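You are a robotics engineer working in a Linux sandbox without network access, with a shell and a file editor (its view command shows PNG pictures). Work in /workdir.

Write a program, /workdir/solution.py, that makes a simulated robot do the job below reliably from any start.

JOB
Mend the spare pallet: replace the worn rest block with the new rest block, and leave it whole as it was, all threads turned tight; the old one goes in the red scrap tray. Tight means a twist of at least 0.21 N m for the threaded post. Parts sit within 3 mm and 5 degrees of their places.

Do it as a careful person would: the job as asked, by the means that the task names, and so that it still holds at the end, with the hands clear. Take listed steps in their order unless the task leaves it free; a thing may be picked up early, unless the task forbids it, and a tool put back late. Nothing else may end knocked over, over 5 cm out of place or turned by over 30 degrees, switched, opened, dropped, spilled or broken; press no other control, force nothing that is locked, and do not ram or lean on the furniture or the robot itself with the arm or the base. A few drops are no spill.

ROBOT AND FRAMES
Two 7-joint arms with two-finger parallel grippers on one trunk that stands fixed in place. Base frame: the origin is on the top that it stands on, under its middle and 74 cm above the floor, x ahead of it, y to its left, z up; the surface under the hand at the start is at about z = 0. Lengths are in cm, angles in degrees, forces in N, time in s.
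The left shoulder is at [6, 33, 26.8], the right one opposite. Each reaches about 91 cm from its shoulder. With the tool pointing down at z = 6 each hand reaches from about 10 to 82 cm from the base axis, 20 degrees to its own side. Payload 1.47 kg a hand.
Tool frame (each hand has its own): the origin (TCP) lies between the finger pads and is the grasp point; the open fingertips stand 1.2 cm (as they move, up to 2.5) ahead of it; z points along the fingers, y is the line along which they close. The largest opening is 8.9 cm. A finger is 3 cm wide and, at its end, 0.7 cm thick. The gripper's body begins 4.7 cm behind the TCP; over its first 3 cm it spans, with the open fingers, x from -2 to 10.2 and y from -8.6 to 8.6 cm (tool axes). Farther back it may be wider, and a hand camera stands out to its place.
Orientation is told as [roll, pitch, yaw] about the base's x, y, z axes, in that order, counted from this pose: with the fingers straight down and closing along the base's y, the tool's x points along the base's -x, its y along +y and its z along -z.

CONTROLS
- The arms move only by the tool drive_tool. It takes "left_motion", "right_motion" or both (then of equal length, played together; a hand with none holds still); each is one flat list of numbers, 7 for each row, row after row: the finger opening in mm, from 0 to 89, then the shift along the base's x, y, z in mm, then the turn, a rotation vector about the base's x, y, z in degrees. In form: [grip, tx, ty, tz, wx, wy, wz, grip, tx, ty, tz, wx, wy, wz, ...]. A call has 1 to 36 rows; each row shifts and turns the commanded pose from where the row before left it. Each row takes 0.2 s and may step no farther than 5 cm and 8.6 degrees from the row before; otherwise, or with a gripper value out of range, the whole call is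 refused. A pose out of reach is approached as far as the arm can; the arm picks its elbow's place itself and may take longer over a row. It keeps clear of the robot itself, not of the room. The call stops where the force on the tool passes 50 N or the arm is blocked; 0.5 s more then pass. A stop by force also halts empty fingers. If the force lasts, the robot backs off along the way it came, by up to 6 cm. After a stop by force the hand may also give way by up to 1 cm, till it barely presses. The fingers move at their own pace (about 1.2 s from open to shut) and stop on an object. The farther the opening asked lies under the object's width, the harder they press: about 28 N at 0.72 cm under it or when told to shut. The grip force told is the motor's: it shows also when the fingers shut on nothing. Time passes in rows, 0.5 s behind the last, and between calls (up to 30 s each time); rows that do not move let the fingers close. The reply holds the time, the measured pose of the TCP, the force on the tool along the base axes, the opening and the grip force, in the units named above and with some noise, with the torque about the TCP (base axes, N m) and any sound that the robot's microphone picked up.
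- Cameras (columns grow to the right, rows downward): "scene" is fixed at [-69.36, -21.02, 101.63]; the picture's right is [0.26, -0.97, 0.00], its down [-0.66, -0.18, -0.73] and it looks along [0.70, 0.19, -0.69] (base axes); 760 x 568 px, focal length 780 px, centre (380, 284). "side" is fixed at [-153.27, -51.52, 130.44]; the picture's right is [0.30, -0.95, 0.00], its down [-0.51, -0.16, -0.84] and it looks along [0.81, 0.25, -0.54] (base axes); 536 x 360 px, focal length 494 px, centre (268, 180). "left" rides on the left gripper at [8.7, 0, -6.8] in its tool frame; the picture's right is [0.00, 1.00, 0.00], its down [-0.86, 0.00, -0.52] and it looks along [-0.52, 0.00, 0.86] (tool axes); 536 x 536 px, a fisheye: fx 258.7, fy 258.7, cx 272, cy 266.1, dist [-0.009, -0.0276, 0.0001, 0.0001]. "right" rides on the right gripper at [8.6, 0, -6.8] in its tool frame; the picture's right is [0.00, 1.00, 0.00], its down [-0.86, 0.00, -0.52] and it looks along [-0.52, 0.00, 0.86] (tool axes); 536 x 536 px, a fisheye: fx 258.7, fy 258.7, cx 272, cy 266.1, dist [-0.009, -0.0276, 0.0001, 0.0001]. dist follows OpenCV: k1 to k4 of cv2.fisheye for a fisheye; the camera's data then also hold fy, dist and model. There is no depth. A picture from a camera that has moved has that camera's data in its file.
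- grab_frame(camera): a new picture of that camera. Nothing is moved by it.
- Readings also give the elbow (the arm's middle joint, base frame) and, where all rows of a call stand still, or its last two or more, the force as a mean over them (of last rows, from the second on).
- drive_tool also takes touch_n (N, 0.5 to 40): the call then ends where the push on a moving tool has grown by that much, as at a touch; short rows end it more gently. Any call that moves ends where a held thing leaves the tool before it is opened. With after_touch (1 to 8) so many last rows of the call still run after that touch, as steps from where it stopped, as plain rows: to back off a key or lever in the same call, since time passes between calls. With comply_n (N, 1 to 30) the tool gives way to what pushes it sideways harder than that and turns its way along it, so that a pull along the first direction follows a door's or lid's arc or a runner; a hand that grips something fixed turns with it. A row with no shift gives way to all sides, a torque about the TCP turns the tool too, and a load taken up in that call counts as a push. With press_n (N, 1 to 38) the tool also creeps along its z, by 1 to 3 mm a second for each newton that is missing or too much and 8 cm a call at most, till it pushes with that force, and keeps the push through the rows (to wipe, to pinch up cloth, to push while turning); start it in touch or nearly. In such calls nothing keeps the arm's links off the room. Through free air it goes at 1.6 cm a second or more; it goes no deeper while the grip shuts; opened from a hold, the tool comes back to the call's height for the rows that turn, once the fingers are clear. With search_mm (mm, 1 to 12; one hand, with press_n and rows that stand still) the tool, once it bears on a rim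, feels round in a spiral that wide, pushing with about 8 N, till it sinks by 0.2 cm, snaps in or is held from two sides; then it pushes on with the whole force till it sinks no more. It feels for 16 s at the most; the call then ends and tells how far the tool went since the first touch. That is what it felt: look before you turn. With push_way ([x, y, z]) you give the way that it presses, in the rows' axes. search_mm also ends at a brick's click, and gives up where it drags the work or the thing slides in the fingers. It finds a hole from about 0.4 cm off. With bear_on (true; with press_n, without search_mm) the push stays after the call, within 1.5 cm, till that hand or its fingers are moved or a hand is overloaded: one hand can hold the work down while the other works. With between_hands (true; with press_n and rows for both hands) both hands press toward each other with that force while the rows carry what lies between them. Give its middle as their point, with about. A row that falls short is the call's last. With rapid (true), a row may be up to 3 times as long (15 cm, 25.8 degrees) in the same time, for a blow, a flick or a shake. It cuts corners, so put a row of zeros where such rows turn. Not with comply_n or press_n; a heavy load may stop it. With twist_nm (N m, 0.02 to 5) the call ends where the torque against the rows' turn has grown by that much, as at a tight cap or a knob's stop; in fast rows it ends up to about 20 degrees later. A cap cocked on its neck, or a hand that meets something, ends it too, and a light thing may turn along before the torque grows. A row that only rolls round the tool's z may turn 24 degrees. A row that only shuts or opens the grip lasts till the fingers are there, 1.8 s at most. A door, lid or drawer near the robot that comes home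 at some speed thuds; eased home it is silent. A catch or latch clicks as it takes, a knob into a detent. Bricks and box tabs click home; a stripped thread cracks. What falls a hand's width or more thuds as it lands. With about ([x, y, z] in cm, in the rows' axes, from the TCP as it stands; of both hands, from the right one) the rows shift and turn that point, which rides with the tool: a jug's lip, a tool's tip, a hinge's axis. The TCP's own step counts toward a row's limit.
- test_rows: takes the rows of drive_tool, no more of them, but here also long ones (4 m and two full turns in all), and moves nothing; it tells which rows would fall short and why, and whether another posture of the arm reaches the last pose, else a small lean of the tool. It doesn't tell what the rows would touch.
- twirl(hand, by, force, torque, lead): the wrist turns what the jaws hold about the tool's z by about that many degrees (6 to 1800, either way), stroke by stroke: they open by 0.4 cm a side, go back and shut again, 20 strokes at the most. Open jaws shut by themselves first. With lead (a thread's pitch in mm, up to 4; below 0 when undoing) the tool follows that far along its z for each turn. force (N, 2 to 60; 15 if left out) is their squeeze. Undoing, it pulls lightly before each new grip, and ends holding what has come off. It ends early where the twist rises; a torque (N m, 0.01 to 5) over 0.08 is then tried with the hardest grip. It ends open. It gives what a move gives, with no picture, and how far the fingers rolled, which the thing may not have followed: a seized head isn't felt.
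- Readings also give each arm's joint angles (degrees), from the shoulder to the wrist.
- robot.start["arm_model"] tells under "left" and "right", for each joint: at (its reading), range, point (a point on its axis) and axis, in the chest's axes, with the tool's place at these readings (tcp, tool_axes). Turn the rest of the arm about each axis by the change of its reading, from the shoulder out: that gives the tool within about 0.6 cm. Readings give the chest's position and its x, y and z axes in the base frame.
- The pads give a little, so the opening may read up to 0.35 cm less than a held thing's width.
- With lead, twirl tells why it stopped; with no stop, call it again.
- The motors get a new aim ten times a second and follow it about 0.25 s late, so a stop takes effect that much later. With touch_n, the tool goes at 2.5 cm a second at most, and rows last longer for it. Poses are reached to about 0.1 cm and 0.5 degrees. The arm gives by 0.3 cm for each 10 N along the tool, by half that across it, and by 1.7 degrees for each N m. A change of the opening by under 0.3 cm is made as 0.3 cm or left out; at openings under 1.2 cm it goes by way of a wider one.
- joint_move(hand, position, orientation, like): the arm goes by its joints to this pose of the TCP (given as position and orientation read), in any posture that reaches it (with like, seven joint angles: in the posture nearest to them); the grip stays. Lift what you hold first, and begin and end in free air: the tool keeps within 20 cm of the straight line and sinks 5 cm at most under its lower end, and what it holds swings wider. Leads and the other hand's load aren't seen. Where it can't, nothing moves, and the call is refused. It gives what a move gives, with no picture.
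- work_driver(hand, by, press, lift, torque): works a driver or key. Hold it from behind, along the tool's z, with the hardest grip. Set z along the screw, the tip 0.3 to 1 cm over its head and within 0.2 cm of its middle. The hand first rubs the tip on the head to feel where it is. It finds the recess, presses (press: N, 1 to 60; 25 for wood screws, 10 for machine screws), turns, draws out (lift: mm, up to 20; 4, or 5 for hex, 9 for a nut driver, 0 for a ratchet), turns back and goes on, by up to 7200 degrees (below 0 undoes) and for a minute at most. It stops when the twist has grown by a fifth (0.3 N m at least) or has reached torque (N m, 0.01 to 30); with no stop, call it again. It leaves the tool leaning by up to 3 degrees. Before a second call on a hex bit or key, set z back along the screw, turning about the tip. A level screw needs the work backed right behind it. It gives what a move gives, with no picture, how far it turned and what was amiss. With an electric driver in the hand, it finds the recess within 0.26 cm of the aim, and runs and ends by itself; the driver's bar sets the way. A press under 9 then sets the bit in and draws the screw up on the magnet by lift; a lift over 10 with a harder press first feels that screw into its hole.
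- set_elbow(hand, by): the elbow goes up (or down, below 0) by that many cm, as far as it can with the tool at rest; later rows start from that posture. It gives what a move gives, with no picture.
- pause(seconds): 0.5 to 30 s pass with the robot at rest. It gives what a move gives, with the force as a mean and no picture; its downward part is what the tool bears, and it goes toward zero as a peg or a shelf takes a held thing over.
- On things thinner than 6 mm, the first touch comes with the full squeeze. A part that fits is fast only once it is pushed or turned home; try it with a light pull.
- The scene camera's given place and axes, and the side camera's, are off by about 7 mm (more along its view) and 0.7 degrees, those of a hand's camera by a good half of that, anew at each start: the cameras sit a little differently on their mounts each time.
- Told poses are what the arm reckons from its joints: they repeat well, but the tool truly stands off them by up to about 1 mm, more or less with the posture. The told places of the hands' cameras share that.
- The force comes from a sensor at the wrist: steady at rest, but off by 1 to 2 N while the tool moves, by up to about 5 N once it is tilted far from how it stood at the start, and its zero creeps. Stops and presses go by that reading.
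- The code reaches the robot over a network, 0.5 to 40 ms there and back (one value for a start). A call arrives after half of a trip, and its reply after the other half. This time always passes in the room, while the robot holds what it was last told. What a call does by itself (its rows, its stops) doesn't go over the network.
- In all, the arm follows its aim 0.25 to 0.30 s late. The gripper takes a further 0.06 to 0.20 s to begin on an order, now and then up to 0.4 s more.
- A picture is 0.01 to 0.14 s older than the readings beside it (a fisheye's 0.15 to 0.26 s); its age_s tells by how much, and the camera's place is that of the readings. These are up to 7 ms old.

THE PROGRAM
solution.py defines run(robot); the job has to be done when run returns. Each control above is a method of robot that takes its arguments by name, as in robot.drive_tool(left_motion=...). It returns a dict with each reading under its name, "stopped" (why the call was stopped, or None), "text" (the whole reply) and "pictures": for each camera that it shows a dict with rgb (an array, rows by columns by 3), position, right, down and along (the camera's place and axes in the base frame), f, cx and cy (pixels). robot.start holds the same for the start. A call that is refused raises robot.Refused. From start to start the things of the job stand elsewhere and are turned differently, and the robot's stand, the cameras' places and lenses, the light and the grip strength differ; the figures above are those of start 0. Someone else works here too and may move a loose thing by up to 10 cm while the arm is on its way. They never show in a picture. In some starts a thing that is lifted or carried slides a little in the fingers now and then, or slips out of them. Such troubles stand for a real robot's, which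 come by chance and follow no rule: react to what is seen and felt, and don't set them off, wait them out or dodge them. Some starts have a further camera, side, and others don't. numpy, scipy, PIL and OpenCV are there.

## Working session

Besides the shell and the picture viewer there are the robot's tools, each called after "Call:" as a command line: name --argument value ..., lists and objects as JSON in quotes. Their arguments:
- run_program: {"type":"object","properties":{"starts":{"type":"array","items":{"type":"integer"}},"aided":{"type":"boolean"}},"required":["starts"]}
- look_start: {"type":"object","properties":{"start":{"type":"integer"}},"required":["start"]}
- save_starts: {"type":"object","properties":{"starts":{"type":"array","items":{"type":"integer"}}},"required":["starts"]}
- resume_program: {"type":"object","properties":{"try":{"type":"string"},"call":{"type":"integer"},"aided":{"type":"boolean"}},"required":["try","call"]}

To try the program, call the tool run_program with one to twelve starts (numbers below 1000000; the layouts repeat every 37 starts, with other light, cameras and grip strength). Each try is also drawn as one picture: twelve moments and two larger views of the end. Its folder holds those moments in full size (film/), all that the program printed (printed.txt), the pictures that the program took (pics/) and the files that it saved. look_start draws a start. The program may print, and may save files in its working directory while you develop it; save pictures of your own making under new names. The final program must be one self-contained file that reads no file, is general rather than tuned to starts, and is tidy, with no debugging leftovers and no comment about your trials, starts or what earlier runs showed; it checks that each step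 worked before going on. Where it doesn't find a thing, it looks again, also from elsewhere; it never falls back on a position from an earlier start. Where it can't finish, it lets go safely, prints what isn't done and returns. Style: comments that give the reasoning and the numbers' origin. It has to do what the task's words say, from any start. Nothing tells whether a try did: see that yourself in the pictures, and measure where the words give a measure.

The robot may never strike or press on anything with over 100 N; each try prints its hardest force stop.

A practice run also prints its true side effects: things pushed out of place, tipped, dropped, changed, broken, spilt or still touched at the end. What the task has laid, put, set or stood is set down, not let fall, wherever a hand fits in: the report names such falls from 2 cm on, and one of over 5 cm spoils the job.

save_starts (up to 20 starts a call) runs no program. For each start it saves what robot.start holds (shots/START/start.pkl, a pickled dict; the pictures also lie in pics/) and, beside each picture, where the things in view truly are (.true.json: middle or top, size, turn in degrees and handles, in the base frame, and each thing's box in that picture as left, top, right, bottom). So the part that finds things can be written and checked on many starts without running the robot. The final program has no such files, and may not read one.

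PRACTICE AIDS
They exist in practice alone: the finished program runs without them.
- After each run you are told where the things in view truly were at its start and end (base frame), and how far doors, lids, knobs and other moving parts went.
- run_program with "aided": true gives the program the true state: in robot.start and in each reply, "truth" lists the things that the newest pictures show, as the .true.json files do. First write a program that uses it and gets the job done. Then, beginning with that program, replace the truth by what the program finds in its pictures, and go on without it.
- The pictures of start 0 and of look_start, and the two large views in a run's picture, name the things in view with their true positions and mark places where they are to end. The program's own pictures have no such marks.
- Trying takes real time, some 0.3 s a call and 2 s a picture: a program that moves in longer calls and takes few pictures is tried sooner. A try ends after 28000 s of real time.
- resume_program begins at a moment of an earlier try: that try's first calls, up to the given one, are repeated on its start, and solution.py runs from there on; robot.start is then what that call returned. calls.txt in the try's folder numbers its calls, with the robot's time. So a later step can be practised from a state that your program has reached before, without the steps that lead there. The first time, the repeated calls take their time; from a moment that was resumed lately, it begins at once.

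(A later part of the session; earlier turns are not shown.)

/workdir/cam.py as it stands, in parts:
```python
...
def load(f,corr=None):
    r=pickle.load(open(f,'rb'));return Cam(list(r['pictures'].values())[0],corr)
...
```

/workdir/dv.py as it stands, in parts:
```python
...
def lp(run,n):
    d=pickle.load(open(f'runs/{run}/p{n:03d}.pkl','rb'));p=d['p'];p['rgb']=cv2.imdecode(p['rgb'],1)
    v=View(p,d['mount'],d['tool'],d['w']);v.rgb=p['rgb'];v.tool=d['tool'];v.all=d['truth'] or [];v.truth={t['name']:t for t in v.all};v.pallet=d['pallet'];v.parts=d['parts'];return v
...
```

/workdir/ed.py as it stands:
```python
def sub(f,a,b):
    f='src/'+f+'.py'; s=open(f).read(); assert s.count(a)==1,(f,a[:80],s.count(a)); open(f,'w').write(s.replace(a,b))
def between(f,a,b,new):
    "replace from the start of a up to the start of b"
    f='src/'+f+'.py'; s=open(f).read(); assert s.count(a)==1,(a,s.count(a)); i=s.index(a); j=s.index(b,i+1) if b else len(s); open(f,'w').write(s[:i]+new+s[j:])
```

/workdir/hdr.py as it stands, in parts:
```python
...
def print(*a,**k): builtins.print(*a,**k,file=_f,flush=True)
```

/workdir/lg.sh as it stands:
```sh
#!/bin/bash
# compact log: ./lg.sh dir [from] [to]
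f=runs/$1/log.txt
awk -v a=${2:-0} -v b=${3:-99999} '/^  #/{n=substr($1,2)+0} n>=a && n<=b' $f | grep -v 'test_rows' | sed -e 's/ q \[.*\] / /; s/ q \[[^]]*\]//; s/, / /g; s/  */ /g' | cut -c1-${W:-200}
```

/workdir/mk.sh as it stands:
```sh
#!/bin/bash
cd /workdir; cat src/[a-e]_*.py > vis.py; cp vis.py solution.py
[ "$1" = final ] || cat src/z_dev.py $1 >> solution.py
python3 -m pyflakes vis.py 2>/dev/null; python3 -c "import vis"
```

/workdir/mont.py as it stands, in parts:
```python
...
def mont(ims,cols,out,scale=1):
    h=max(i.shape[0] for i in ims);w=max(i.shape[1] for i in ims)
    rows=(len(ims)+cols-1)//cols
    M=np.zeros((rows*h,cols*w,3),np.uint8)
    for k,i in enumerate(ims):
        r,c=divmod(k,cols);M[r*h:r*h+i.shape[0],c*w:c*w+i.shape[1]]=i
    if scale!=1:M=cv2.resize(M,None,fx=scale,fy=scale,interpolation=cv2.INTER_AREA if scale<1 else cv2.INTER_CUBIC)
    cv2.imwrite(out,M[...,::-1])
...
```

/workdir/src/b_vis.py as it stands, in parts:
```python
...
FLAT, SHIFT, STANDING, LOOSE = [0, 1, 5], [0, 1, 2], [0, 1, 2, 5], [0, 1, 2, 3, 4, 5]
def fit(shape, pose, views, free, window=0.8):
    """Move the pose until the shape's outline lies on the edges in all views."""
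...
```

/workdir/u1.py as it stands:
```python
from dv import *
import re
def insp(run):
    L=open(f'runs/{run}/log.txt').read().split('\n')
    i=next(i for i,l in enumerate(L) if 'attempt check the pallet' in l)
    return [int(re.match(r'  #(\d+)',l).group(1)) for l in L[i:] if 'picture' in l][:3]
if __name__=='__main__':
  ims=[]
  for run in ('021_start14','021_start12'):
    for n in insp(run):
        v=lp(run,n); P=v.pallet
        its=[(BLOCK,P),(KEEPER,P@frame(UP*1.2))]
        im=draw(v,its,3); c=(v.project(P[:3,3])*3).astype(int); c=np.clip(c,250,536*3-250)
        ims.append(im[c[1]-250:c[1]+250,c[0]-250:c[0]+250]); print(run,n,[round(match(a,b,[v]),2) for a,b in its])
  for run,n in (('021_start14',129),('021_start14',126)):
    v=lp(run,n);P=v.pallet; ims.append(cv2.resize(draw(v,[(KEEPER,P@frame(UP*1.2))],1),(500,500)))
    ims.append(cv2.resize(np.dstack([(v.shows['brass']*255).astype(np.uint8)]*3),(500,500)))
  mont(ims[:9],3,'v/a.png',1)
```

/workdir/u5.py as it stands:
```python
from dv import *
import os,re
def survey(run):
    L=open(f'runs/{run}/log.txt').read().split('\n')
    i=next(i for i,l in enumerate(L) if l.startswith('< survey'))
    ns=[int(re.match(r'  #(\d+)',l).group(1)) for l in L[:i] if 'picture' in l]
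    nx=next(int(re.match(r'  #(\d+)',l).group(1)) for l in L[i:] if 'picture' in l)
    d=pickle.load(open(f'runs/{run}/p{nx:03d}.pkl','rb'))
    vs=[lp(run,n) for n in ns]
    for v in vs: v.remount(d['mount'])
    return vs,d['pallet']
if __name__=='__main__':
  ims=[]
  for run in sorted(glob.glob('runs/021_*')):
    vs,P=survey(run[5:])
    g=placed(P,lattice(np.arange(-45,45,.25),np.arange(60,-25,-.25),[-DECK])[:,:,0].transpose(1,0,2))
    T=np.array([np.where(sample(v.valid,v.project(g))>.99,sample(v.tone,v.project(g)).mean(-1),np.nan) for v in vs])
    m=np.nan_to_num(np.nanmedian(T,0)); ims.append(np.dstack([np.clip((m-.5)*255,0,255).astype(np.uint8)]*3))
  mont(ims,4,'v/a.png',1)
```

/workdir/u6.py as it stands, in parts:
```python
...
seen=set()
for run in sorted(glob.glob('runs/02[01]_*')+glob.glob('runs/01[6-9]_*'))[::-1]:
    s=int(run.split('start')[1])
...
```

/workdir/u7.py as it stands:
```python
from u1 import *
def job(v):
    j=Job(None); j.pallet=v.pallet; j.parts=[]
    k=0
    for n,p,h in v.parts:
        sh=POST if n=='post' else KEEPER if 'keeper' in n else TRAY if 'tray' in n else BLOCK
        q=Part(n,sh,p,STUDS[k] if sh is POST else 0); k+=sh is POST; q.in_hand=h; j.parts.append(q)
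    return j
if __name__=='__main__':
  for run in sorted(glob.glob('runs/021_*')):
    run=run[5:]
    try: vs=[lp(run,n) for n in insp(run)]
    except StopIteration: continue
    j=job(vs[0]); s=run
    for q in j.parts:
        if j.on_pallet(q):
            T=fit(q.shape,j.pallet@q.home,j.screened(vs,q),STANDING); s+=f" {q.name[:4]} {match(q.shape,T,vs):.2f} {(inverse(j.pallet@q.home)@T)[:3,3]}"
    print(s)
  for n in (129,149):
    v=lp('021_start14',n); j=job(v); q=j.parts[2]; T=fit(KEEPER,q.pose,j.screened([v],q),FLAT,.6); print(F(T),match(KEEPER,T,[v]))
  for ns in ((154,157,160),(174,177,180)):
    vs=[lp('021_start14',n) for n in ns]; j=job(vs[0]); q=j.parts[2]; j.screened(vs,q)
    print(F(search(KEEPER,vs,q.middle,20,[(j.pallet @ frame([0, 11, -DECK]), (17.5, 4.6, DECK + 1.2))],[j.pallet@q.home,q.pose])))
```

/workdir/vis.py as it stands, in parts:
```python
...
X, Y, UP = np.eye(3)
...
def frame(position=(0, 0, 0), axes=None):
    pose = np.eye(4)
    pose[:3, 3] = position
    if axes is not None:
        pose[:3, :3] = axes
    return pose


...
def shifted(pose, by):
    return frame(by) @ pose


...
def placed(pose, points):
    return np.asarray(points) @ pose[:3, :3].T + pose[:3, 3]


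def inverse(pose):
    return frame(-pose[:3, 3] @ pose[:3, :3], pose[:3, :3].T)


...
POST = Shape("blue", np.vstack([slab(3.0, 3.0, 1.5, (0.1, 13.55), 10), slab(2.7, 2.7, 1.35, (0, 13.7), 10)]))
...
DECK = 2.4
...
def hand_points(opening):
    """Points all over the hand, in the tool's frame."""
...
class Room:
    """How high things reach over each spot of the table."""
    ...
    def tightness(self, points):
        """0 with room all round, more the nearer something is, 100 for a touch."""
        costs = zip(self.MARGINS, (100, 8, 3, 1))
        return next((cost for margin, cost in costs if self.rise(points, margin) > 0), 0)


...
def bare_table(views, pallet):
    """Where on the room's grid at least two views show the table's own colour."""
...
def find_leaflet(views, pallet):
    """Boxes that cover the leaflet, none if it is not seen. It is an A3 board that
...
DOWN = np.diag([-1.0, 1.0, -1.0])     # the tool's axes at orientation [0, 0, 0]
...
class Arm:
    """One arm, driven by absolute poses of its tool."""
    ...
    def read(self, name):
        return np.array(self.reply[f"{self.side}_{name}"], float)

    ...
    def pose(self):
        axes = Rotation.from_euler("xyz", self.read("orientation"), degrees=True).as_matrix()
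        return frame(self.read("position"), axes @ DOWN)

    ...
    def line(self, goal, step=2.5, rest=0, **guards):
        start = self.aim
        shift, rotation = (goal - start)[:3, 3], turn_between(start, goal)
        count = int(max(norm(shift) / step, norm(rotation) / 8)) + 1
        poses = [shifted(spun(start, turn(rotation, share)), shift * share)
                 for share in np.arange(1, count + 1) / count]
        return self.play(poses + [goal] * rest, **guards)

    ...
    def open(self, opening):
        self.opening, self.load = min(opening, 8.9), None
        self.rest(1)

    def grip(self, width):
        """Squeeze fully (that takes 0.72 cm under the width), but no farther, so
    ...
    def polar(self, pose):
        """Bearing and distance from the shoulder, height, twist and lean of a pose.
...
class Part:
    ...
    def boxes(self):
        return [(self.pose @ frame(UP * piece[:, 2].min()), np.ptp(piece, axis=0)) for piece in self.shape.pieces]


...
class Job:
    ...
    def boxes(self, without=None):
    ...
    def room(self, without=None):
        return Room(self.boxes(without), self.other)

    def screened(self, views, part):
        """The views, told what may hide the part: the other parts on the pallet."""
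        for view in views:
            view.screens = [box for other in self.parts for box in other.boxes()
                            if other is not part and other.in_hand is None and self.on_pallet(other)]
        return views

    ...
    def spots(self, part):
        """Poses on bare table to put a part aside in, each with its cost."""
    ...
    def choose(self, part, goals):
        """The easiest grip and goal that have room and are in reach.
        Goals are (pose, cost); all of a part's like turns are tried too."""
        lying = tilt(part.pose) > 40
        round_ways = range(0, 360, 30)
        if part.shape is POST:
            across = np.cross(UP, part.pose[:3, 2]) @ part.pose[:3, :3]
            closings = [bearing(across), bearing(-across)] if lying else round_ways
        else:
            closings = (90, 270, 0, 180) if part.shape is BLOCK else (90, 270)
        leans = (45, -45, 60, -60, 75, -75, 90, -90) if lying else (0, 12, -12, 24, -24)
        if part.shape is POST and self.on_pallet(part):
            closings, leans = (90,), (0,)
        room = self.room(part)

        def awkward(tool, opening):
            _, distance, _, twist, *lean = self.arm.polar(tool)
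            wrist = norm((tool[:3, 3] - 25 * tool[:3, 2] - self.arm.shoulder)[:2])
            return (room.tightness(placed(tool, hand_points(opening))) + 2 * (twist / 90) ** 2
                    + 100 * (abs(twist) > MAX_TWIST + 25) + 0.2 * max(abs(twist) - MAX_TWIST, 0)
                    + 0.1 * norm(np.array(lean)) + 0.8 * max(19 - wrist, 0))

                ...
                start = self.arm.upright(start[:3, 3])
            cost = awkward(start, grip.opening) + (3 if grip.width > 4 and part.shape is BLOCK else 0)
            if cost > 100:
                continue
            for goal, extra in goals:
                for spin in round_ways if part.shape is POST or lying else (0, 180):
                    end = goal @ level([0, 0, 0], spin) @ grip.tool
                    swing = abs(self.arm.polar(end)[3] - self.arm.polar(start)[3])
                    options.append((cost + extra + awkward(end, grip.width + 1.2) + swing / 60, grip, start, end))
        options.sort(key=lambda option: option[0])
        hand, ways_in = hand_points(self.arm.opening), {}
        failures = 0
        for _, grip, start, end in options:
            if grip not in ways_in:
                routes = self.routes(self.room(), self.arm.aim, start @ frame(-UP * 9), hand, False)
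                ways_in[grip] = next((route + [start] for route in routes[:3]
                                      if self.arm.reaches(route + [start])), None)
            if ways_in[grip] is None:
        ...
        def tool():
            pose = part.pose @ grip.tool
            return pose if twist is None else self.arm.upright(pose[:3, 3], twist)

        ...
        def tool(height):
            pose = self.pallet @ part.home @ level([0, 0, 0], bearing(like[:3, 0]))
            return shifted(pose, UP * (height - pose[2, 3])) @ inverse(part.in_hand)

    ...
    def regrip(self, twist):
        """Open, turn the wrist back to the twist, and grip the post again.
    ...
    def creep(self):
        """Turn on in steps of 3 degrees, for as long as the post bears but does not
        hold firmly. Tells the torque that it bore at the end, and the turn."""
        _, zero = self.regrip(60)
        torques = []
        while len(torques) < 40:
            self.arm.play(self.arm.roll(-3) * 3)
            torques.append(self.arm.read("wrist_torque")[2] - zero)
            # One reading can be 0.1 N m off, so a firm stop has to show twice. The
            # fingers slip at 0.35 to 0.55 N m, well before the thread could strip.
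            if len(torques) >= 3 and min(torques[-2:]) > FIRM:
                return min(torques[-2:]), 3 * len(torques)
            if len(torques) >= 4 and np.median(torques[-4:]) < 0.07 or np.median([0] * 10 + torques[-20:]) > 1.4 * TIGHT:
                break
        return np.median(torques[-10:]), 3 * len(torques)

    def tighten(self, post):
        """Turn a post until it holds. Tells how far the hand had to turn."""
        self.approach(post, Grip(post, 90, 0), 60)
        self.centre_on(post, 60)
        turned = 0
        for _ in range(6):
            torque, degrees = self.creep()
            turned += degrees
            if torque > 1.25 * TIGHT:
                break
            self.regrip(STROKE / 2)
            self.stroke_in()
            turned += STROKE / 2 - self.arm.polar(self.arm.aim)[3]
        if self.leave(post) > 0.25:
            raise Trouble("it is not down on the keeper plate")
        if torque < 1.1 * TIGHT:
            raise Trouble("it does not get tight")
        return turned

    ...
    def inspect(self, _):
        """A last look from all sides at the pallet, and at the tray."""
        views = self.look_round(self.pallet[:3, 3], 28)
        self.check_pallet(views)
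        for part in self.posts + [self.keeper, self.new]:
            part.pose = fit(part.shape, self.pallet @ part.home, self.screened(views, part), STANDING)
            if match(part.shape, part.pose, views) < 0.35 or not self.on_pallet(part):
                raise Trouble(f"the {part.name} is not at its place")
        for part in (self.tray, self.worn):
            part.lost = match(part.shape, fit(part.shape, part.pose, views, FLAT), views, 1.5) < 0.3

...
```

```bash
cd /workdir && W=150 ./lg.sh 021_start23 409 500 | sed -e 's/\] \[/][/' | grep -v ' n1 \| n7 ' | head -90
```

```text
 #411 t646.2 n3 [24.1 19.53 16.44][-0.2 -0.1 -86.1] F [-1.84 -0.64 0.58] T 0.0 w 2.91 24.5 
 #412 t647.9 n12 twist_nm=0.1 [24.0 19.57 16.41][-0.2 -0.1 -145.7] F [1.0 -1.5 0.4] T -0.06 w 2.91 25.0 STOP row 4 (left hand): the torque grew by th
> creep
 #414 t650.4 n4 [24.0 19.57 16.39][-0.3 -0.1 -156.8] F [-0.28 -0.23 -0.07] T -0.01 w 4.16 0.0 
 #415 t652.0 n3 [23.99 19.6 16.38][-0.3 -0.1 -156.8] F [-0.61 0.45 0.07] T 0.0 w 2.94 25.3 
 #416 t653.1 n3 [23.98 19.6 16.38][-0.3 -0.1 -159.9] F [-0.72 -0.33 0.41] T 0.01 w 2.94 25.5 
 #417 t654.3 n3 [23.98 19.61 16.38][-0.3 -0.2 -162.7] F [-0.54 0.02 0.46] T 0.08 w 2.94 25.3 
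 #418 t655.4 n3 [23.98 19.62 16.38][-0.3 -0.2 -165.6] F [-0.26 0.99 0.34] T -0.03 w 2.94 25.5 
 #419 t656.6 n3 [23.98 19.62 16.37][-0.5 -0.2 -168.5] F [-1.13 4.21 0.83] T -0.08 w 2.94 25.5 
< creep = (0.00 12) 
 #422 t662.1 n3 [24.11 19.56 16.42][-0.1 0.1 -86.6] F [3.5 0.21 -0.12] T -0.01 w 2.91 24.6 
 #423 t663.4 n12 twist_nm=0.1 [24.04 19.59 16.4][-0.1 0.1 -133.1] F [-1.3 1.1 2.2] T -0.01 w 2.91 24.8 STOP row 3 (left hand): the torque grew by the
> creep
 #425 t666.2 n5 [24.02 19.61 16.36][-0.1 0.1 -156.4] F [-0.23 -0.39 0.0] T -0.01 w 4.16 0.0 
 #426 t667.9 n3 [24.01 19.63 16.35][-0.2 0.1 -156.4] F [-0.5 0.24 0.26] T 0.11 w 2.91 25.1 
 #427 t669.1 n3 [24.01 19.63 16.35][-0.3 0.1 -159.5] F [-0.57 0.04 0.48] T 0.12 w 2.91 25.2 
 #428 t670.2 n3 [24.0 19.61 16.36][-0.5 0.1 -162.4] F [-1.12 2.23 0.87] T 0.12 w 2.91 25.0 
 #429 t671.5 n3 [24.0 19.62 16.37][-0.2 0.1 -165.5] F [-0.34 3.27 0.06] T -0.05 w 2.91 25.0 
 #430 t672.8 n3 [24.0 19.63 16.37][-0.3 0.1 -168.5] F [0.25 4.05 0.08] T -0.07 w 2.91 25.6 
< creep = (0.04 12) 
 #433 t678.5 n3 [24.11 19.61 16.48][-0.1 0.4 -86.7] F [2.21 0.4 -0.03] T -0.01 w 2.94 25.0 
 #434 t679.4 n12 twist_nm=0.1 [24.11 19.61 16.48][-0.1 0.4 -91.9] F [-0.3 0.2 0.2] T -0.14 w 2.94 25.6 STOP row 2 (left hand): the torque grew by the
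> creep
 #436 t682.3 n6 [24.1 19.65 16.47][0.0 0.2 -156.1] F [-0.46 -0.3 -0.05] T -0.01 w 4.16 0.1 
 #437 t683.8 n3 [24.08 19.67 16.46][-0.1 0.2 -156.1] F [-0.86 0.53 0.31] T -0.07 w 2.91 25.7 
 #438 t685.0 n3 [24.08 19.65 16.45][-0.3 0.2 -159.1] F [-0.95 4.57 0.8] T -0.13 w 2.91 25.5 
 #439 t686.2 n3 [24.08 19.65 16.45][-0.5 0.2 -162.3] F [-1.06 4.79 0.8] T -0.12 w 2.94 24.8 
 #440 t687.3 n3 [24.08 19.66 16.45][-0.2 0.1 -165.3] F [-1.66 3.96 1.17] T -0.02 w 2.91 24.9 
 #441 t688.5 n3 [24.06 19.65 16.45][-0.4 0.6 -168.3] F [-0.53 4.28 0.49] T 0.12 w 2.94 24.9 
< creep = (-0.06 12) 
 #444 t694.0 n3 [24.11 19.6 16.45][0.1 0.2 -86.3] F [0.79 -0.14 -0.04] T -0.01 w 2.94 24.7 
 #445 t694.8 n12 twist_nm=0.1 [24.11 19.6 16.45][0.1 0.2 -91.2] F [0.8 -0.9 0.0] T -0.14 w 2.94 25.2 STOP row 2 (left hand): the torque grew by the a
> creep
 #447 t697.8 n6 [24.11 19.64 16.52][0.2 0.0 -155.9] F [-0.34 -0.33 0.01] T -0.01 w 4.16 0.1 
 #448 t699.5 n3 [24.09 19.68 16.5][0.0 0.0 -155.9] F [-0.87 1.21 0.26] T -0.12 w 2.94 25.5 
 #449 t700.7 n3 [24.08 19.66 16.5][-0.2 0.5 -159.0] F [-0.94 4.24 0.78] T -0.02 w 2.94 24.7 
 #450 t701.8 n3 [24.08 19.66 16.49][-0.1 0.4 -162.0] F [-0.73 2.49 0.4] T 0.1 w 2.94 25.8 
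 #451 t703.0 n3 [24.08 19.68 16.49][0.2 0.4 -165.1] F [-0.95 0.66 0.34] T -0.05 w 2.94 25.5 
 #452 t704.2 n3 [24.08 19.66 16.48][-0.2 0.3 -168.2] F [-1.32 3.38 0.56] T 0.06 w 2.94 25.0 
< creep = (0.03 12) 
 #455 t709.9 n3 [24.1 19.61 16.48][0.2 0.2 -86.3] F [-0.06 -0.22 0.09] T 0.12 w 2.94 24.8 
 #456 t711.1 n12 twist_nm=0.1 [24.06 19.63 16.47][0.2 0.3 -129.2] F [-0.4 -0.3 0.5] T -0.1 w 2.94 24.7 STOP row 3 (left hand): the torque grew by the
> creep
 #458 t713.9 n5 [24.04 19.65 16.52][0.2 0.3 -156.3] F [-0.03 -0.44 -0.33] T -0.01 w 4.16 0.0 
 #459 t715.4 n3 [24.04 19.64 16.42][0.2 0.3 -156.3] F [0.05 -0.61 0.01] T -0.04 w 2.94 25.5 
 #460 t716.6 n3 [24.04 19.65 16.42][0.2 0.3 -159.0] F [1.04 -1.09 -0.18] T 0.05 w 2.94 25.0 
 #461 t717.8 n3 [24.04 19.65 16.42][0.2 0.3 -162.1] F [0.81 -1.14 -0.17] T 0.17 w 2.94 25.2 
 #462 t718.9 n3 [24.04 19.65 16.42][0.2 0.3 -164.9] F [0.52 -1.0 -0.12] T 0.22 w 2.94 25.4 
 #463 t720.1 n3 [24.05 19.64 16.41][0.0 0.3 -167.9] F [-1.18 3.26 0.38] T 0.18 w 2.94 24.9 
 #464 t721.2 n3 [24.04 19.66 16.42][0.3 0.3 -171.0] F [0.33 -0.48 -0.09] T -0.05 w 2.94 24.9 
 #465 t722.4 n3 [24.04 19.65 16.42][0.0 0.2 -173.8] F [-0.25 3.13 -0.02] T 0.25 w 2.94 25.3 
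 #466 t723.6 n3 [24.04 19.66 16.42][0.0 0.2 -176.9] F [-0.98 0.31 -0.02] T -0.12 w 2.94 24.8 
 #467 t724.7 n3 [24.03 19.65 16.41][-0.2 0.2 -179.7] F [-0.09 3.04 -0.03] T 0.28 w 2.94 25.0 
 #468 t725.9 n3 [24.03 19.66 16.42][0.1 0.3 177.2] F [-0.11 3.85 -0.15] T 0.03 w 2.94 25.5 
 #469 t727.0 n3 [24.02 19.66 16.41][-0.2 0.2 174.1] F [-0.47 3.58 -0.02] T 0.02 w 2.94 25.1 
< creep = (0.12 30) 
 #471 t730.4 n8 [24.05 19.63 16.45][0.4 0.3 -86.2] F [-0.33 -0.53 -0.19] T -0.01 w 4.16 0.0 
 #472 t732.1 n3 [24.08 19.63 16.46][0.4 0.3 -86.2] F [0.63 -0.32 -0.05] T 0.02 w 2.91 25.3 
 #473 t732.9 n12 twist_nm=0.1 [24.08 19.63 16.46][0.4 0.3 -86.7] F [1.3 -0.8 0.0] T -0.16 w 2.91 24.7 STOP row 2 (left hand): the torque grew by the 
 #475 t735.0 n2 [24.08 19.63 16.46][0.4 0.3 -86.7] F [-0.26 -0.28 -0.1] T -0.01 w 5.15 0.1 
 #476 picture
 #477 t736.5 n4 [24.06 19.64 24.48][0.5 0.3 -86.8] F [0.1 -0.3 -0.2] T -0.01 w 5.15 0.1 
!! tighten it does not get tight
> let_go
< let_go = None 
> tighten <post [24.2 19.54 4.61]y-134.8t0.0>
 #481 t740.8 n11 [24.21 19.6 23.39][0.1 0.0 -156.3] F [-0.25 -0.59 -0.3] T -0.01 w 5.15 0.0 
 #482 picture
< fit_pallet = [19.96 15.23 2.4 ]y-134.4t0.0 
< check_pallet = None pallet [19.97 15.21 2.4 ]y-134.8t0.0 
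< confirm <post [24.15 19.51 4.61]y-134.8t0.0> = 0.06 
 #484 t744.8 n13 touch_n=5 [24.18 19.54 16.41][0.1 0.0 -156.2] F [-0.62 -0.31 -0.1] T 0.0 w 5.15 0.0 
 #485 picture
< confirm <post [24.1 19.47 4.61]y-134.8t0.0> = 0.07 
 #488 t747.6 n3 [24.2 19.53 16.39][0.0 0.0 -156.2] F [-0.1 -0.3 -0.2] T 0.0 w 5.15 0.1 
 #489 t749.2 n5 [24.23 19.43 16.33][0.0 0.0 -156.7] F [-0.6 -0.4 0.2] T 0.0 w 5.15 0.1 
 #490 t750.7 n5 [24.24 19.5 16.29][0.0 0.0 -156.7] F [-0.2 -0.3 -0.5] T 0.0 w 5.15 0.0 
> creep
 #492 t753.2 n4 [24.24 19.5 16.29][0.0 0.0 -156.7] F [-0.29 -0.28 -0.37] T 0.0 w 4.16 0.0 
 #493 t754.8 n3 [24.17 19.68 16.31][-0.3 0.0 -156.7] F [-1.85 3.94 1.58] T -0.11 w 2.94 25.6 
 #494 t756.0 n3 [24.16 19.67 16.31][-0.2 -0.1 -158.8] F [-1.77 5.9 1.67] T 0.24 w 2.94 25.5 
 #495 t757.1 n3 [24.15 19.66 16.31][-0.3 -0.2 -162.1] F [-3.62 5.46 2.32] T 0.26 w 2.91 25.5 
 #496 t758.3 n3 [24.14 19.66 16.3][-0.3 -0.2 -165.0] F [-4.57 5.93 2.6] T 0.11 w 2.91 25.5 
 #497 t759.5 n3 [24.14 19.66 16.3][-0.3 0.0 -168.0] F [-4.37 5.95 2.83] T 0.29 w 2.91 24.8 
 #498 t760.6 n3 [24.14 19.66 16.3][-0.3 -0.3 -171.1] F [-4.32 6.54 2.58] T 0.35 w 2.91 24.9 
 #499 t761.8 n3 [24.13 19.66 16.29][-0.3 -0.3 -173.9] F [-4.3 5.92 1.97] T 0.32 w 2.91 24.7 
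 #500 t762.9 n3 [24.14 19.66 16.29][-0.3 -0.4 -177.3] F [-3.98 5.99 2.45] T 0.17 w 2.91 25.2 
```

```bash
cd /workdir && ls runs/021_start23 | grep -v pkl; cat runs/021_start23/printed.txt | tail -5; cat > u8.py <<'E'
import glob,pickle,sys
for run in sorted(glob.glob(f'runs/{sys.argv[1]}_*')):
    fs=sorted(glob.glob(run+'/p[0-9]*.pkl'))
    a=pickle.load(open(fs[0],'rb'))['truth']; b=pickle.load(open(fs[-1],'rb'))['truth']
    if not b: continue
    f=lambda T:[(t['yaw'],t['centre'][2]) for t in T if 'post' in t['name'] and 'threaded' in t['name'] or 'keeper' in t['name']]
    print(run,f(a),f(b))
E
python3 u8.py 021; python3 u8.py 020
python3 - <<'E'
import glob,pickle
for f in sorted(glob.glob('/workdir/runs/021_start23/p[0-9]*.pkl')):
    n=int(f[-7:-4])
    if n>280:
        T=pickle.load(open(f,'rb'))['truth']; print(n,[(t['centre'],t['yaw'],t['tilt']) for t in T if 'threaded' in t['name'] or 'keeper' in t['name']])
E
```

```text
calls.txt
film
film.png
log.txt
pics
printed.txt
solution.py
Trouble to turn the posts tight: it does not get tight
Trouble to check the pallet: the new block is not at its place
Trouble to check the pallet: the new block is not at its place
Trouble to check the pallet: the new block is not at its place
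The pallet is mended.
runs/021_start1 [(-135.0, 4.1), (-135.0, 11.5), (-135.0, 11.5)] [(-135.0, 4.1), (-119.0, 11.4), (161.0, 11.4)]
runs/021_start11 [(-135.0, 4.1), (-135.0, 11.5), (-135.0, 11.5)] [(-135.0, 4.1), (-124.0, 11.4), (-167.0, 11.4)]
runs/021_start12 [(-135.0, 4.1), (-135.0, 11.5), (-135.0, 11.5)] [(-135.0, 4.1), (-122.0, 11.4), (-163.0, 11.4)]
runs/021_start13 [(-45.0, 4.1), (-45.0, 11.5), (-45.0, 11.5)] [(-45.0, 4.1), (-99.0, 11.4), (-52.0, 11.4)]
runs/021_start14 [(-45.0, 4.1), (-45.0, 11.5), (-45.0, 11.5)] [(-45.0, 4.1), (-96.0, 11.4), (-141.0, 11.4)]
runs/021_start15 [(-135.0, 4.1), (-135.0, 11.5), (-135.0, 11.5)] [(-150.0, 0.5), (-61.0, 6.9), (-121.0, 6.9)]
runs/021_start23 [(-135.0, 4.1), (-135.0, 11.5), (-135.0, 11.5)] [(-135.0, 4.1), (-132.0, 11.5), (97.0, 11.4)]
runs/021_start3 [(-135.0, 4.1), (-135.0, 11.5), (-135.0, 11.5)] [(-135.0, 4.1), (-125.0, 11.4), (-161.0, 11.4)]
runs/021_start6 [(-135.0, 4.1), (-135.0, 11.5), (-135.0, 11.5)] [(-135.0, 4.1), (-139.0, 11.4), (-179.0, 11.4)]
runs/021_start7 [(-45.0, 4.1), (-45.0, 11.5), (-45.0, 11.5)] [(-44.0, 0.5), (-1.0, 6.9), (-91.0, 6.9)]
runs/021_start8 [(-45.0, 4.1), (-45.0, 11.5), (-45.0, 11.5)] [(-45.0, 4.1), (-94.0, 11.4), (-142.0, 11.4)]
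runs/021_start9 [(-135.0, 4.1), (-135.0, 11.5), (-135.0, 11.5)] [(-135.0, 4.1), (-122.0, 11.4), (-165.0, 11.4)]
runs/020_start0 [(-135.0, 4.1), (-135.0, 11.5), (-135.0, 11.5)] [(-135.0, 4.1), (89.0, 11.4), (45.0, 11.4)]
302 [([19.9, 15.5, 4.1], -135.0, 0), ([24.1, 19.7, 11.5], 147.0, 0), ([25.0, -10.7, 6.9], -122.0, 0)]
309 [([19.9, 15.5, 4.1], -135.0, 0), ([24.1, 19.7, 11.5], 147.0, 0), ([25.0, -10.7, 6.9], -122.0, 0)]
312 [([19.9, 15.5, 4.1], -135.0, 0), ([24.1, 19.7, 11.5], 147.0, 0), ([25.0, -10.7, 6.9], -122.0, 0)]
317 [([19.9, 15.5, 4.1], -135.0, 0), ([24.1, 19.7, 11.5], 147.0, 0), ([15.7, 10.8, 14.2], -28.0, 0)]
350 [([19.9, 15.5, 4.1], -135.0, 0), ([24.1, 19.7, 11.5], 147.0, 0), ([15.7, 11.2, 11.5], -147.0, 0)]
355 [([19.9, 15.5, 4.1], -135.0, 0), ([24.1, 19.7, 11.5], 147.0, 0), ([15.7, 11.2, 11.5], -147.0, 0)]
358 [([19.9, 15.5, 4.1], -135.0, 0), ([24.1, 19.7, 11.5], 147.0, 0), ([15.7, 11.2, 11.5], -147.0, 0)]
388 [([19.9, 15.5, 4.1], -135.0, 1), ([24.1, 19.7, 11.5], 147.0, 0), ([15.7, 11.1, 11.4], 96.0, 0)]
393 [([19.9, 15.5, 4.1], -135.0, 1), ([24.1, 19.7, 11.5], 147.0, 0), ([15.7, 11.1, 11.4], 96.0, 0)]
396 [([19.9, 15.5, 4.1], -135.0, 1), ([24.1, 19.7, 11.5], 147.0, 0), ([15.7, 11.1, 11.4], 96.0, 0)]
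476 [([19.9, 15.4, 4.1], -135.0, 0), ([24.1, 19.7, 11.5], -99.0, 0), ([15.7, 11.1, 11.4], 97.0, 0)]
482 [([19.9, 15.4, 4.1], -135.0, 0), ([24.1, 19.7, 11.5], -99.0, 0), ([15.7, 11.1, 11.4], 97.0, 0)]
485 [([19.9, 15.4, 4.1], -135.0, 0), ([24.1, 19.7, 11.5], -99.0, 0), ([15.7, 11.1, 11.4], 97.0, 0)]
510 [([19.9, 15.4, 4.1], -135.0, 0), ([24.1, 19.7, 11.5], -132.0, 0), ([15.7, 11.1, 11.4], 97.0, 0)]
515 [([19.9, 15.4, 4.1], -135.0, 0), ([24.1, 19.7, 11.5], -132.0, 0), ([15.7, 11.1, 11.4], 97.0, 0)]
518 [([19.9, 15.4, 4.1], -135.0, 0), ([24.1, 19.7, 11.5], -132.0, 0), ([15.7, 11.1, 11.4], 97.0, 0)]
531 [([19.9, 15.4, 4.1], -135.0, 0), ([24.1, 19.7, 11.5], -132.0, 0), ([15.7, 11.1, 11.4], 97.0, 0)]
535 [([19.9, 15.4, 4.1], -135.0, 0), ([24.1, 19.7, 11.5], -132.0, 0), ([15.7, 11.1, 11.4], 97.0, 0)]
538 [([19.9, 15.4, 4.1], -135.0, 0), ([24.1, 19.7, 11.5], -132.0, 0), ([15.7, 11.1, 11.4], 97.0, 0)]
541 [([19.9, 15.4, 4.1], -135.0, 0), ([24.1, 19.7, 11.5], -132.0, 0), ([15.7, 11.1, 11.4], 97.0, 0)]
545 [([19.9, 15.4, 4.1], -135.0, 0), ([24.1, 19.7, 11.5], -132.0, 0), ([15.7, 11.1, 11.4], 97.0, 0)]
548 [([19.9, 15.4, 4.1], -135.0, 0), ([24.1, 19.7, 11.5], -132.0, 0), ([15.7, 11.1, 11.4], 97.0, 0)]
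551 [([19.9, 15.4, 4.1], -135.0, 0), ([24.1, 19.7, 11.5], -132.0, 0), ([15.7, 11.1, 11.4], 97.0, 0)]
555 [([19.9, 15.4, 4.1], -135.0, 0), ([24.1, 19.7, 11.5], -132.0, 0), ([15.7, 11.1, 11.4], 97.0, 0)]
558 [([19.9, 15.4, 4.1], -135.0, 0), ([24.1, 19.7, 11.5], -132.0, 0), ([15.7, 11.1, 11.4], 97.0, 0)]
561 [([19.9, 15.4, 4.1], -135.0, 0), ([24.1, 19.7, 11.5], -132.0, 0), ([15.7, 11.1, 11.4], 97.0, 0)]
565 [([19.9, 15.4, 4.1], -135.0, 0), ([24.1, 19.7, 11.5], -132.0, 0), ([15.7, 11.1, 11.4], 97.0, 0)]
568 [([19.9, 15.4, 4.1], -135.0, 0), ([24.1, 19.7, 11.5], -132.0, 0), ([15.7, 11.1, 11.4], 97.0, 0)]
571 [([19.9, 15.4, 4.1], -135.0, 0), ([24.1, 19.7, 11.5], -132.0, 0), ([15.7, 11.1, 11.4], 97.0, 0)]Traceback (most recent call last):
  File "/workdir/u8.py", line 4, in <module>
    a=pickle.load(open(fs[0],'rb'))['truth']; b=pickle.load(open(fs[-1],'rb'))['truth']
                       ~~^^^
IndexError: list index out of range
```

```bash
cd /workdir && cat > e3.py <<'E'
from ed import *
sub('e_job','''            part.pose = fit(part.shape, self.pallet @ part.home, self.screened(views, part), STANDING)
''','''            # Only the posts show their height well; they are down only if all is.
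            part.pose = fit(part.shape, self.pallet @ part.home, self.screened(views, part),
                            STANDING if part.shape is POST else FLAT)
''')
sub('e_job','''        _, zero = self.regrip(60)
        torques = []
''','''        _, zero = self.regrip(60)
        # A hand that pulls sideways makes the torque jump about. Arm and pads
        # give by some 0.03 cm a newton.
        self.arm.line(shifted(self.arm.aim, np.clip(0.03 * self.arm.read("mean force"), -0.25, 0.25) * [1, 1, 0]))
        torques = []
''')
sub('e_job','''        for _ in range(6):
            torque, degrees''','''        for _ in range(8):
            torque, degrees''')
sub('e_job','(0, 12, -12, 24, -24)','(0, 12, -12, 24, -24, 36, -36)')
sub('e_job','''                    options.append((cost + extra + awkward(end, grip.width + 1.2) + swing / 60, grip, start, end))
''','''                    # The keeper plate fits both ways round, but goes back as it was if it can.
                    flipped = part is self.keeper and spin > 0 and goal[2, 3] > DECK
                    total = cost + extra + awkward(end, grip.opening) + swing / 60 + 8 * flipped
                    options.append((total, grip, start, end))
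''')
E
python3 e3.py && ./mk.sh && cat > u9.py <<'E'
from u5 import *
from u7 import job
class R:
    def __init__(s,side,tool):
        e=Rotation.from_matrix(tool[:3,:3]@DOWN).as_euler('xyz',degrees=True)
        s.start={f'{h}_{k}':v for h in('left','right') for k,v in dict(position=tool[:3,3] if h==side else [29,33 if h=='left' else -33,36],orientation=e,gripper_width=8.9).items()}
    def test_rows(s,**k): return {'text':'ok'}
def setup(run):
    vs,P=survey(run); ns=sorted(glob.glob(f'runs/{run}/p[0-9]*.pkl')); v=lp(run,int(ns[len(vs)][-7:-4])); j=job(v)
    side='left' if P[1,3]>0 else 'right'; r=R(side,vs[-1].tool); j.arm=Arm(r,side); j.idle=Arm(r,'left' if side=='right' else 'right')
    j.posts=j.parts[:2]; j.keeper,j.worn,j.tray,j.new=j.parts[2:]
    j.bare,j.leaflet=bare_table(vs,P),find_leaflet(vs,P)
    known = ndimage.distance_transform_edt(Room(j.boxes()).heights == 0) * Room.STEP
    j.other = 3.0 * ~j.bare * (known > 1.5)
    return j
if __name__=='__main__':
  ims=[];seen=set()
  for run in sorted(glob.glob('runs/02[01]_*')+glob.glob('runs/01[6-9]_*'))[::-1]:
    s=int(run.split('start')[1])
    if s in seen: continue
    try: j=setup(run[5:])
    except Exception as e: continue
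    seen.add(s); out=f'{s}'
    j.reserved=j.spots(j.keeper)[0][0][:3,3]
    for q in j.posts+[j.keeper]:
        sp=j.spots(q); g,goal=j.choose(q,sp); q.pose=goal; out+=f" {(inverse(j.pallet)@goal)[:2,3].round()} c{sp[0][1]:.0f} l{g.lean} t{j.room(q).tightness(placed(goal@g.tool,hand_points(g.opening)))}"
    j.worn.pose=j.tray.pose@frame(UP*.4)
    g,goal=j.choose(j.new,[(j.pallet,0)]); out+=f" new l{g.lean} w{g.width:.1f} t{j.room(j.new).tightness(placed(j.new.pose@g.tool,hand_points(g.opening)))} tw{j.arm.polar(j.new.pose@g.tool)[3]:.0f}"
    print(out)
    H=j.room().heights; im=np.dstack([np.clip(H*25,0,255),np.clip(H*9,0,255),j.bare*90]).astype(np.uint8)[::-1,::-1]; ims.append(im.copy()); cv2.putText(ims[-1],str(s),(3,20),0,.7,(255,255,255),2)
  mont(ims,5,'v/a.png',1)
E
python3 u9.py
```

```text
9 [-25. -13.] c7 l0 t0 [22.  5.] c6 l0 t0 [-11. -16.] c6 l0 t0 new l0 w3.4 t8 tw-75
8 [-22.  13.] c7 l0 t0 [19.  4.] c9 l0 t0 [28. -8.] c9 l0 t0 new l0 w3.4 t0 tw-60
7 [-23.  17.] c7 l0 t0 [ 2. 19.] c9 l0 t0 [ 33. -12.] c11 l0 t0 new l0 w3.4 t8 tw2
6 [-30.  -9.] c8 l0 t0 [18. 20.] c8 l0 t0 [-17. -17.] c6 l0 t0 new l-12 w3.4 t0 tw15
3 [-2. 22.] c7 l0 t0 [ 8. 22.] c7 l0 t0 [-11. -13.] c5 l0 t0 new l0 w3.4 t1 tw133
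23 [-23.  16.] c7 l0 t0 [15. 22.] c7 l0 t0 [-26. -16.] c8 l0 t0 new l0 w3.4 t8 tw12
15 [-23.  -1.] c5 l0 t0 [-2. 21.] c8 l0 t0 [-15. -13.] c6 l0 t0 new l-12 w3.4 t3 tw128
14 [-22.  12.] c7 l0 t0 [10. 23.] c7 l0 t0 [ 21. -11.] c7 l0 t0 new l0 w3.4 t0 tw66
13 [-4. 23.] c7 l0 t0 [ 6. 23.] c7 l0 t0 [ 12. -16.] c6 l0 t1 new l0 w3.4 t3 tw-6
12 [-23.   8.] c6 l0 t0 [-32.   6.] c10 l0 t0 [-12. -16.] c6 l0 t0 new l-12 w3.4 t8 tw38
11 [-25.  -8.] c6 l0 t0 [-0. 18.] c10 l0 t0 [-11. -14.] c5 l0 t0 new l0 w3.4 t3 tw-18
1 [-23.  15.] c7 l0 t0 [ 1. 20.] c9 l0 t0 [-11. -14.] c5 l0 t0 new l0 w3.4 t8 tw-5
4 [-23.  13.] c6 l0 t0 [21.  6.] c7 l0 t0 [-16. -14.] c6 l0 t0 new l-24 w3.4 t8 tw-61
34 [-33.  -5.] c8 l0 t0 [27. 12.] c7 l0 t0 [-29.   9.] c9 l0 t0 new l0 w5.4 t0 tw-15
10 [-20.  -2.] c8 l0 t0 [13. 21.] c9 l0 t0 [-26.  22.] c10 l0 t0 new l0 w5.4 t0 tw-12
0 [-23.  10.] c6 l0 t0 [21.  6.] c7 l0 t0 [-16. -16.] c7 l0 t0 new l0 w3.4 t8 tw-31
5 [-13.  23.] c7 l0 t0 [28. -8.] c7 l0 t0 [ 3. 23.] c8 l0 t1 new l0 w3.4 t0 tw-60
2 [-16. -18.] c6 l0 t0 [19.  4.] c9 l0 t0 [-30.  10.] c8 l0 t0 new l24 w3.4 t8 tw21
```

View /workdir/v/a.png

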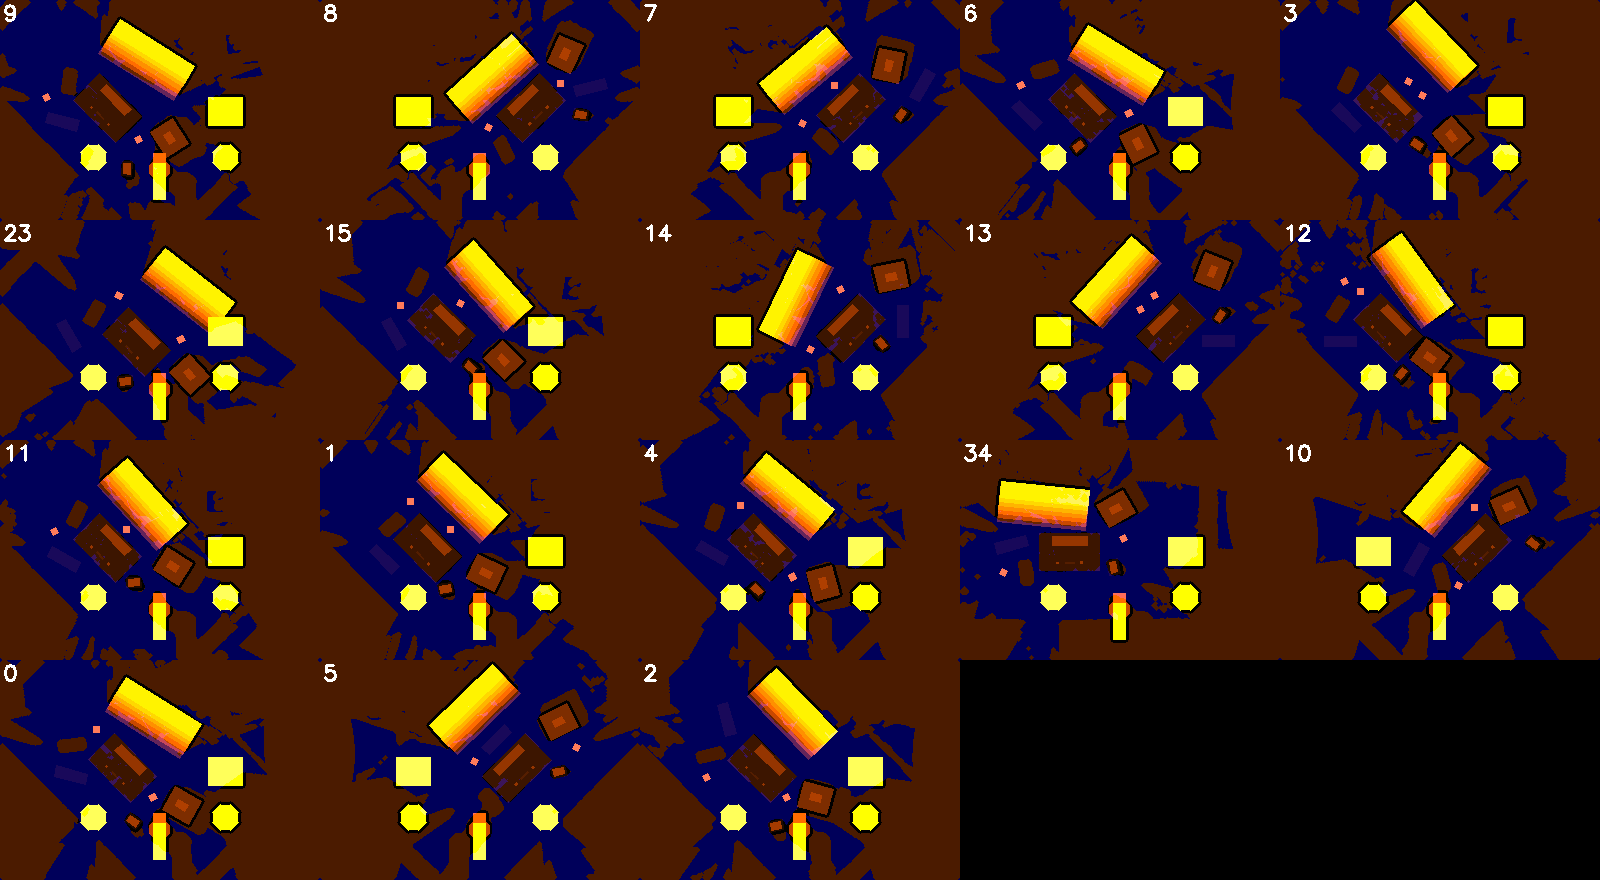

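```bash
cd /workdir && for f in $(grep -l 'slipped' runs/*/log.txt); do echo "== $f"; grep -B4 -m1 'slipped' $f | grep -v test_rows | sed -e 's/ q \[[^]]*\]//; s/, / /g' | cut -c1-230; done 2>/dev/null | tail -90
```

```text
== runs/017_start2/log.txt
  #112 t193.1 n3 [22.59 18.19 16.98] [0.1 -0.3 8.4] F [-0.32 -1.31 0.4] T 0.01 w 2.92 24.5 
  #113 t197.0 n17 [22.61 18.15 17.38] [0.3 -0.1 -91.4] F [1.08 -1.24 -1.08] T 0.01 w 2.92 25.2 
< unscrew <post [22.51 18.2   5.68]y-114.8t0.0> = None  
  #114 t198.0 n2 touch_n=12 [22.63 18.22 18.29] [0.0 0.0 -91.4] F [4.3 0.2 -2.5] T 0.01 w 3.08 2.7 
!! take it slipped out of the fingers
== runs/020_start15/log.txt
  #128 picture
< confirm <keeper plate [26.88 22.69  3.6 ]y-134.5t0.0> = 0.01  
  #129 t221.8 n3 [26.94 22.59 5.86] [0.0 0.1 -134.8] F [1.01 -2.06 1.03] T -0.01 w 5.4 27.5 
  #130 t224.7 n13 touch_n=12 [26.82 22.77 11.35] [-0.1 0.1 -134.7] F [0.0 -0.4 -0.2] T -0.01 w 4.37 0.1 STOP row 13 (left hand): the held thing left the tool; the commanded pose is now the
!! take it slipped out of the fingers
== runs/021_start13/log.txt
  #114 t203.2 n3 [31.28 -33.77 16.91] [0.0 0.1 48.2] F [0.61 -0.6 0.2] T 0.02 w 2.95 25.7 
  #115 t207.1 n17 [31.28 -33.72 17.3] [-0.3 0.1 -52.0] F [-0.04 0.08 -1.14] T 0.0 w 2.95 25.0 
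< unscrew <post [ 31.37 -33.72   5.6 ]y-45.0t0.0> = None  
  #116 t208.1 n2 touch_n=12 [31.29 -33.73 18.38] [-0.3 0.1 -52.0] F [-1.2 -1.0 0.6] T 0.0 w 2.95 7.5 
!! take it slipped out of the fingers
== runs/021_start23/log.txt
< take <keeper plate [19.93 15.27  3.6 ]y-134.8t0.0 hand [-0.04  0.    2.13]y0.0t179.6> = None  
> set_down <keeper plate [19.93 15.27  3.6 ]y-134.8t0.0 hand [-0.04  0.    2.13]y0.0t179.6> [26.97 45.21  0.  ]y30.0t0.0
  #135 t242.2 n31 [26.93 45.28 3.65] [0.5 -0.3 -150.2] F [-0.28 -0.18 -0.22] T 0.0 w 4.35 0.1 STOP row 31 (left hand): the held thing left the tool; the commanded pose is now the
!! set_down it slipped out of the fingers
```

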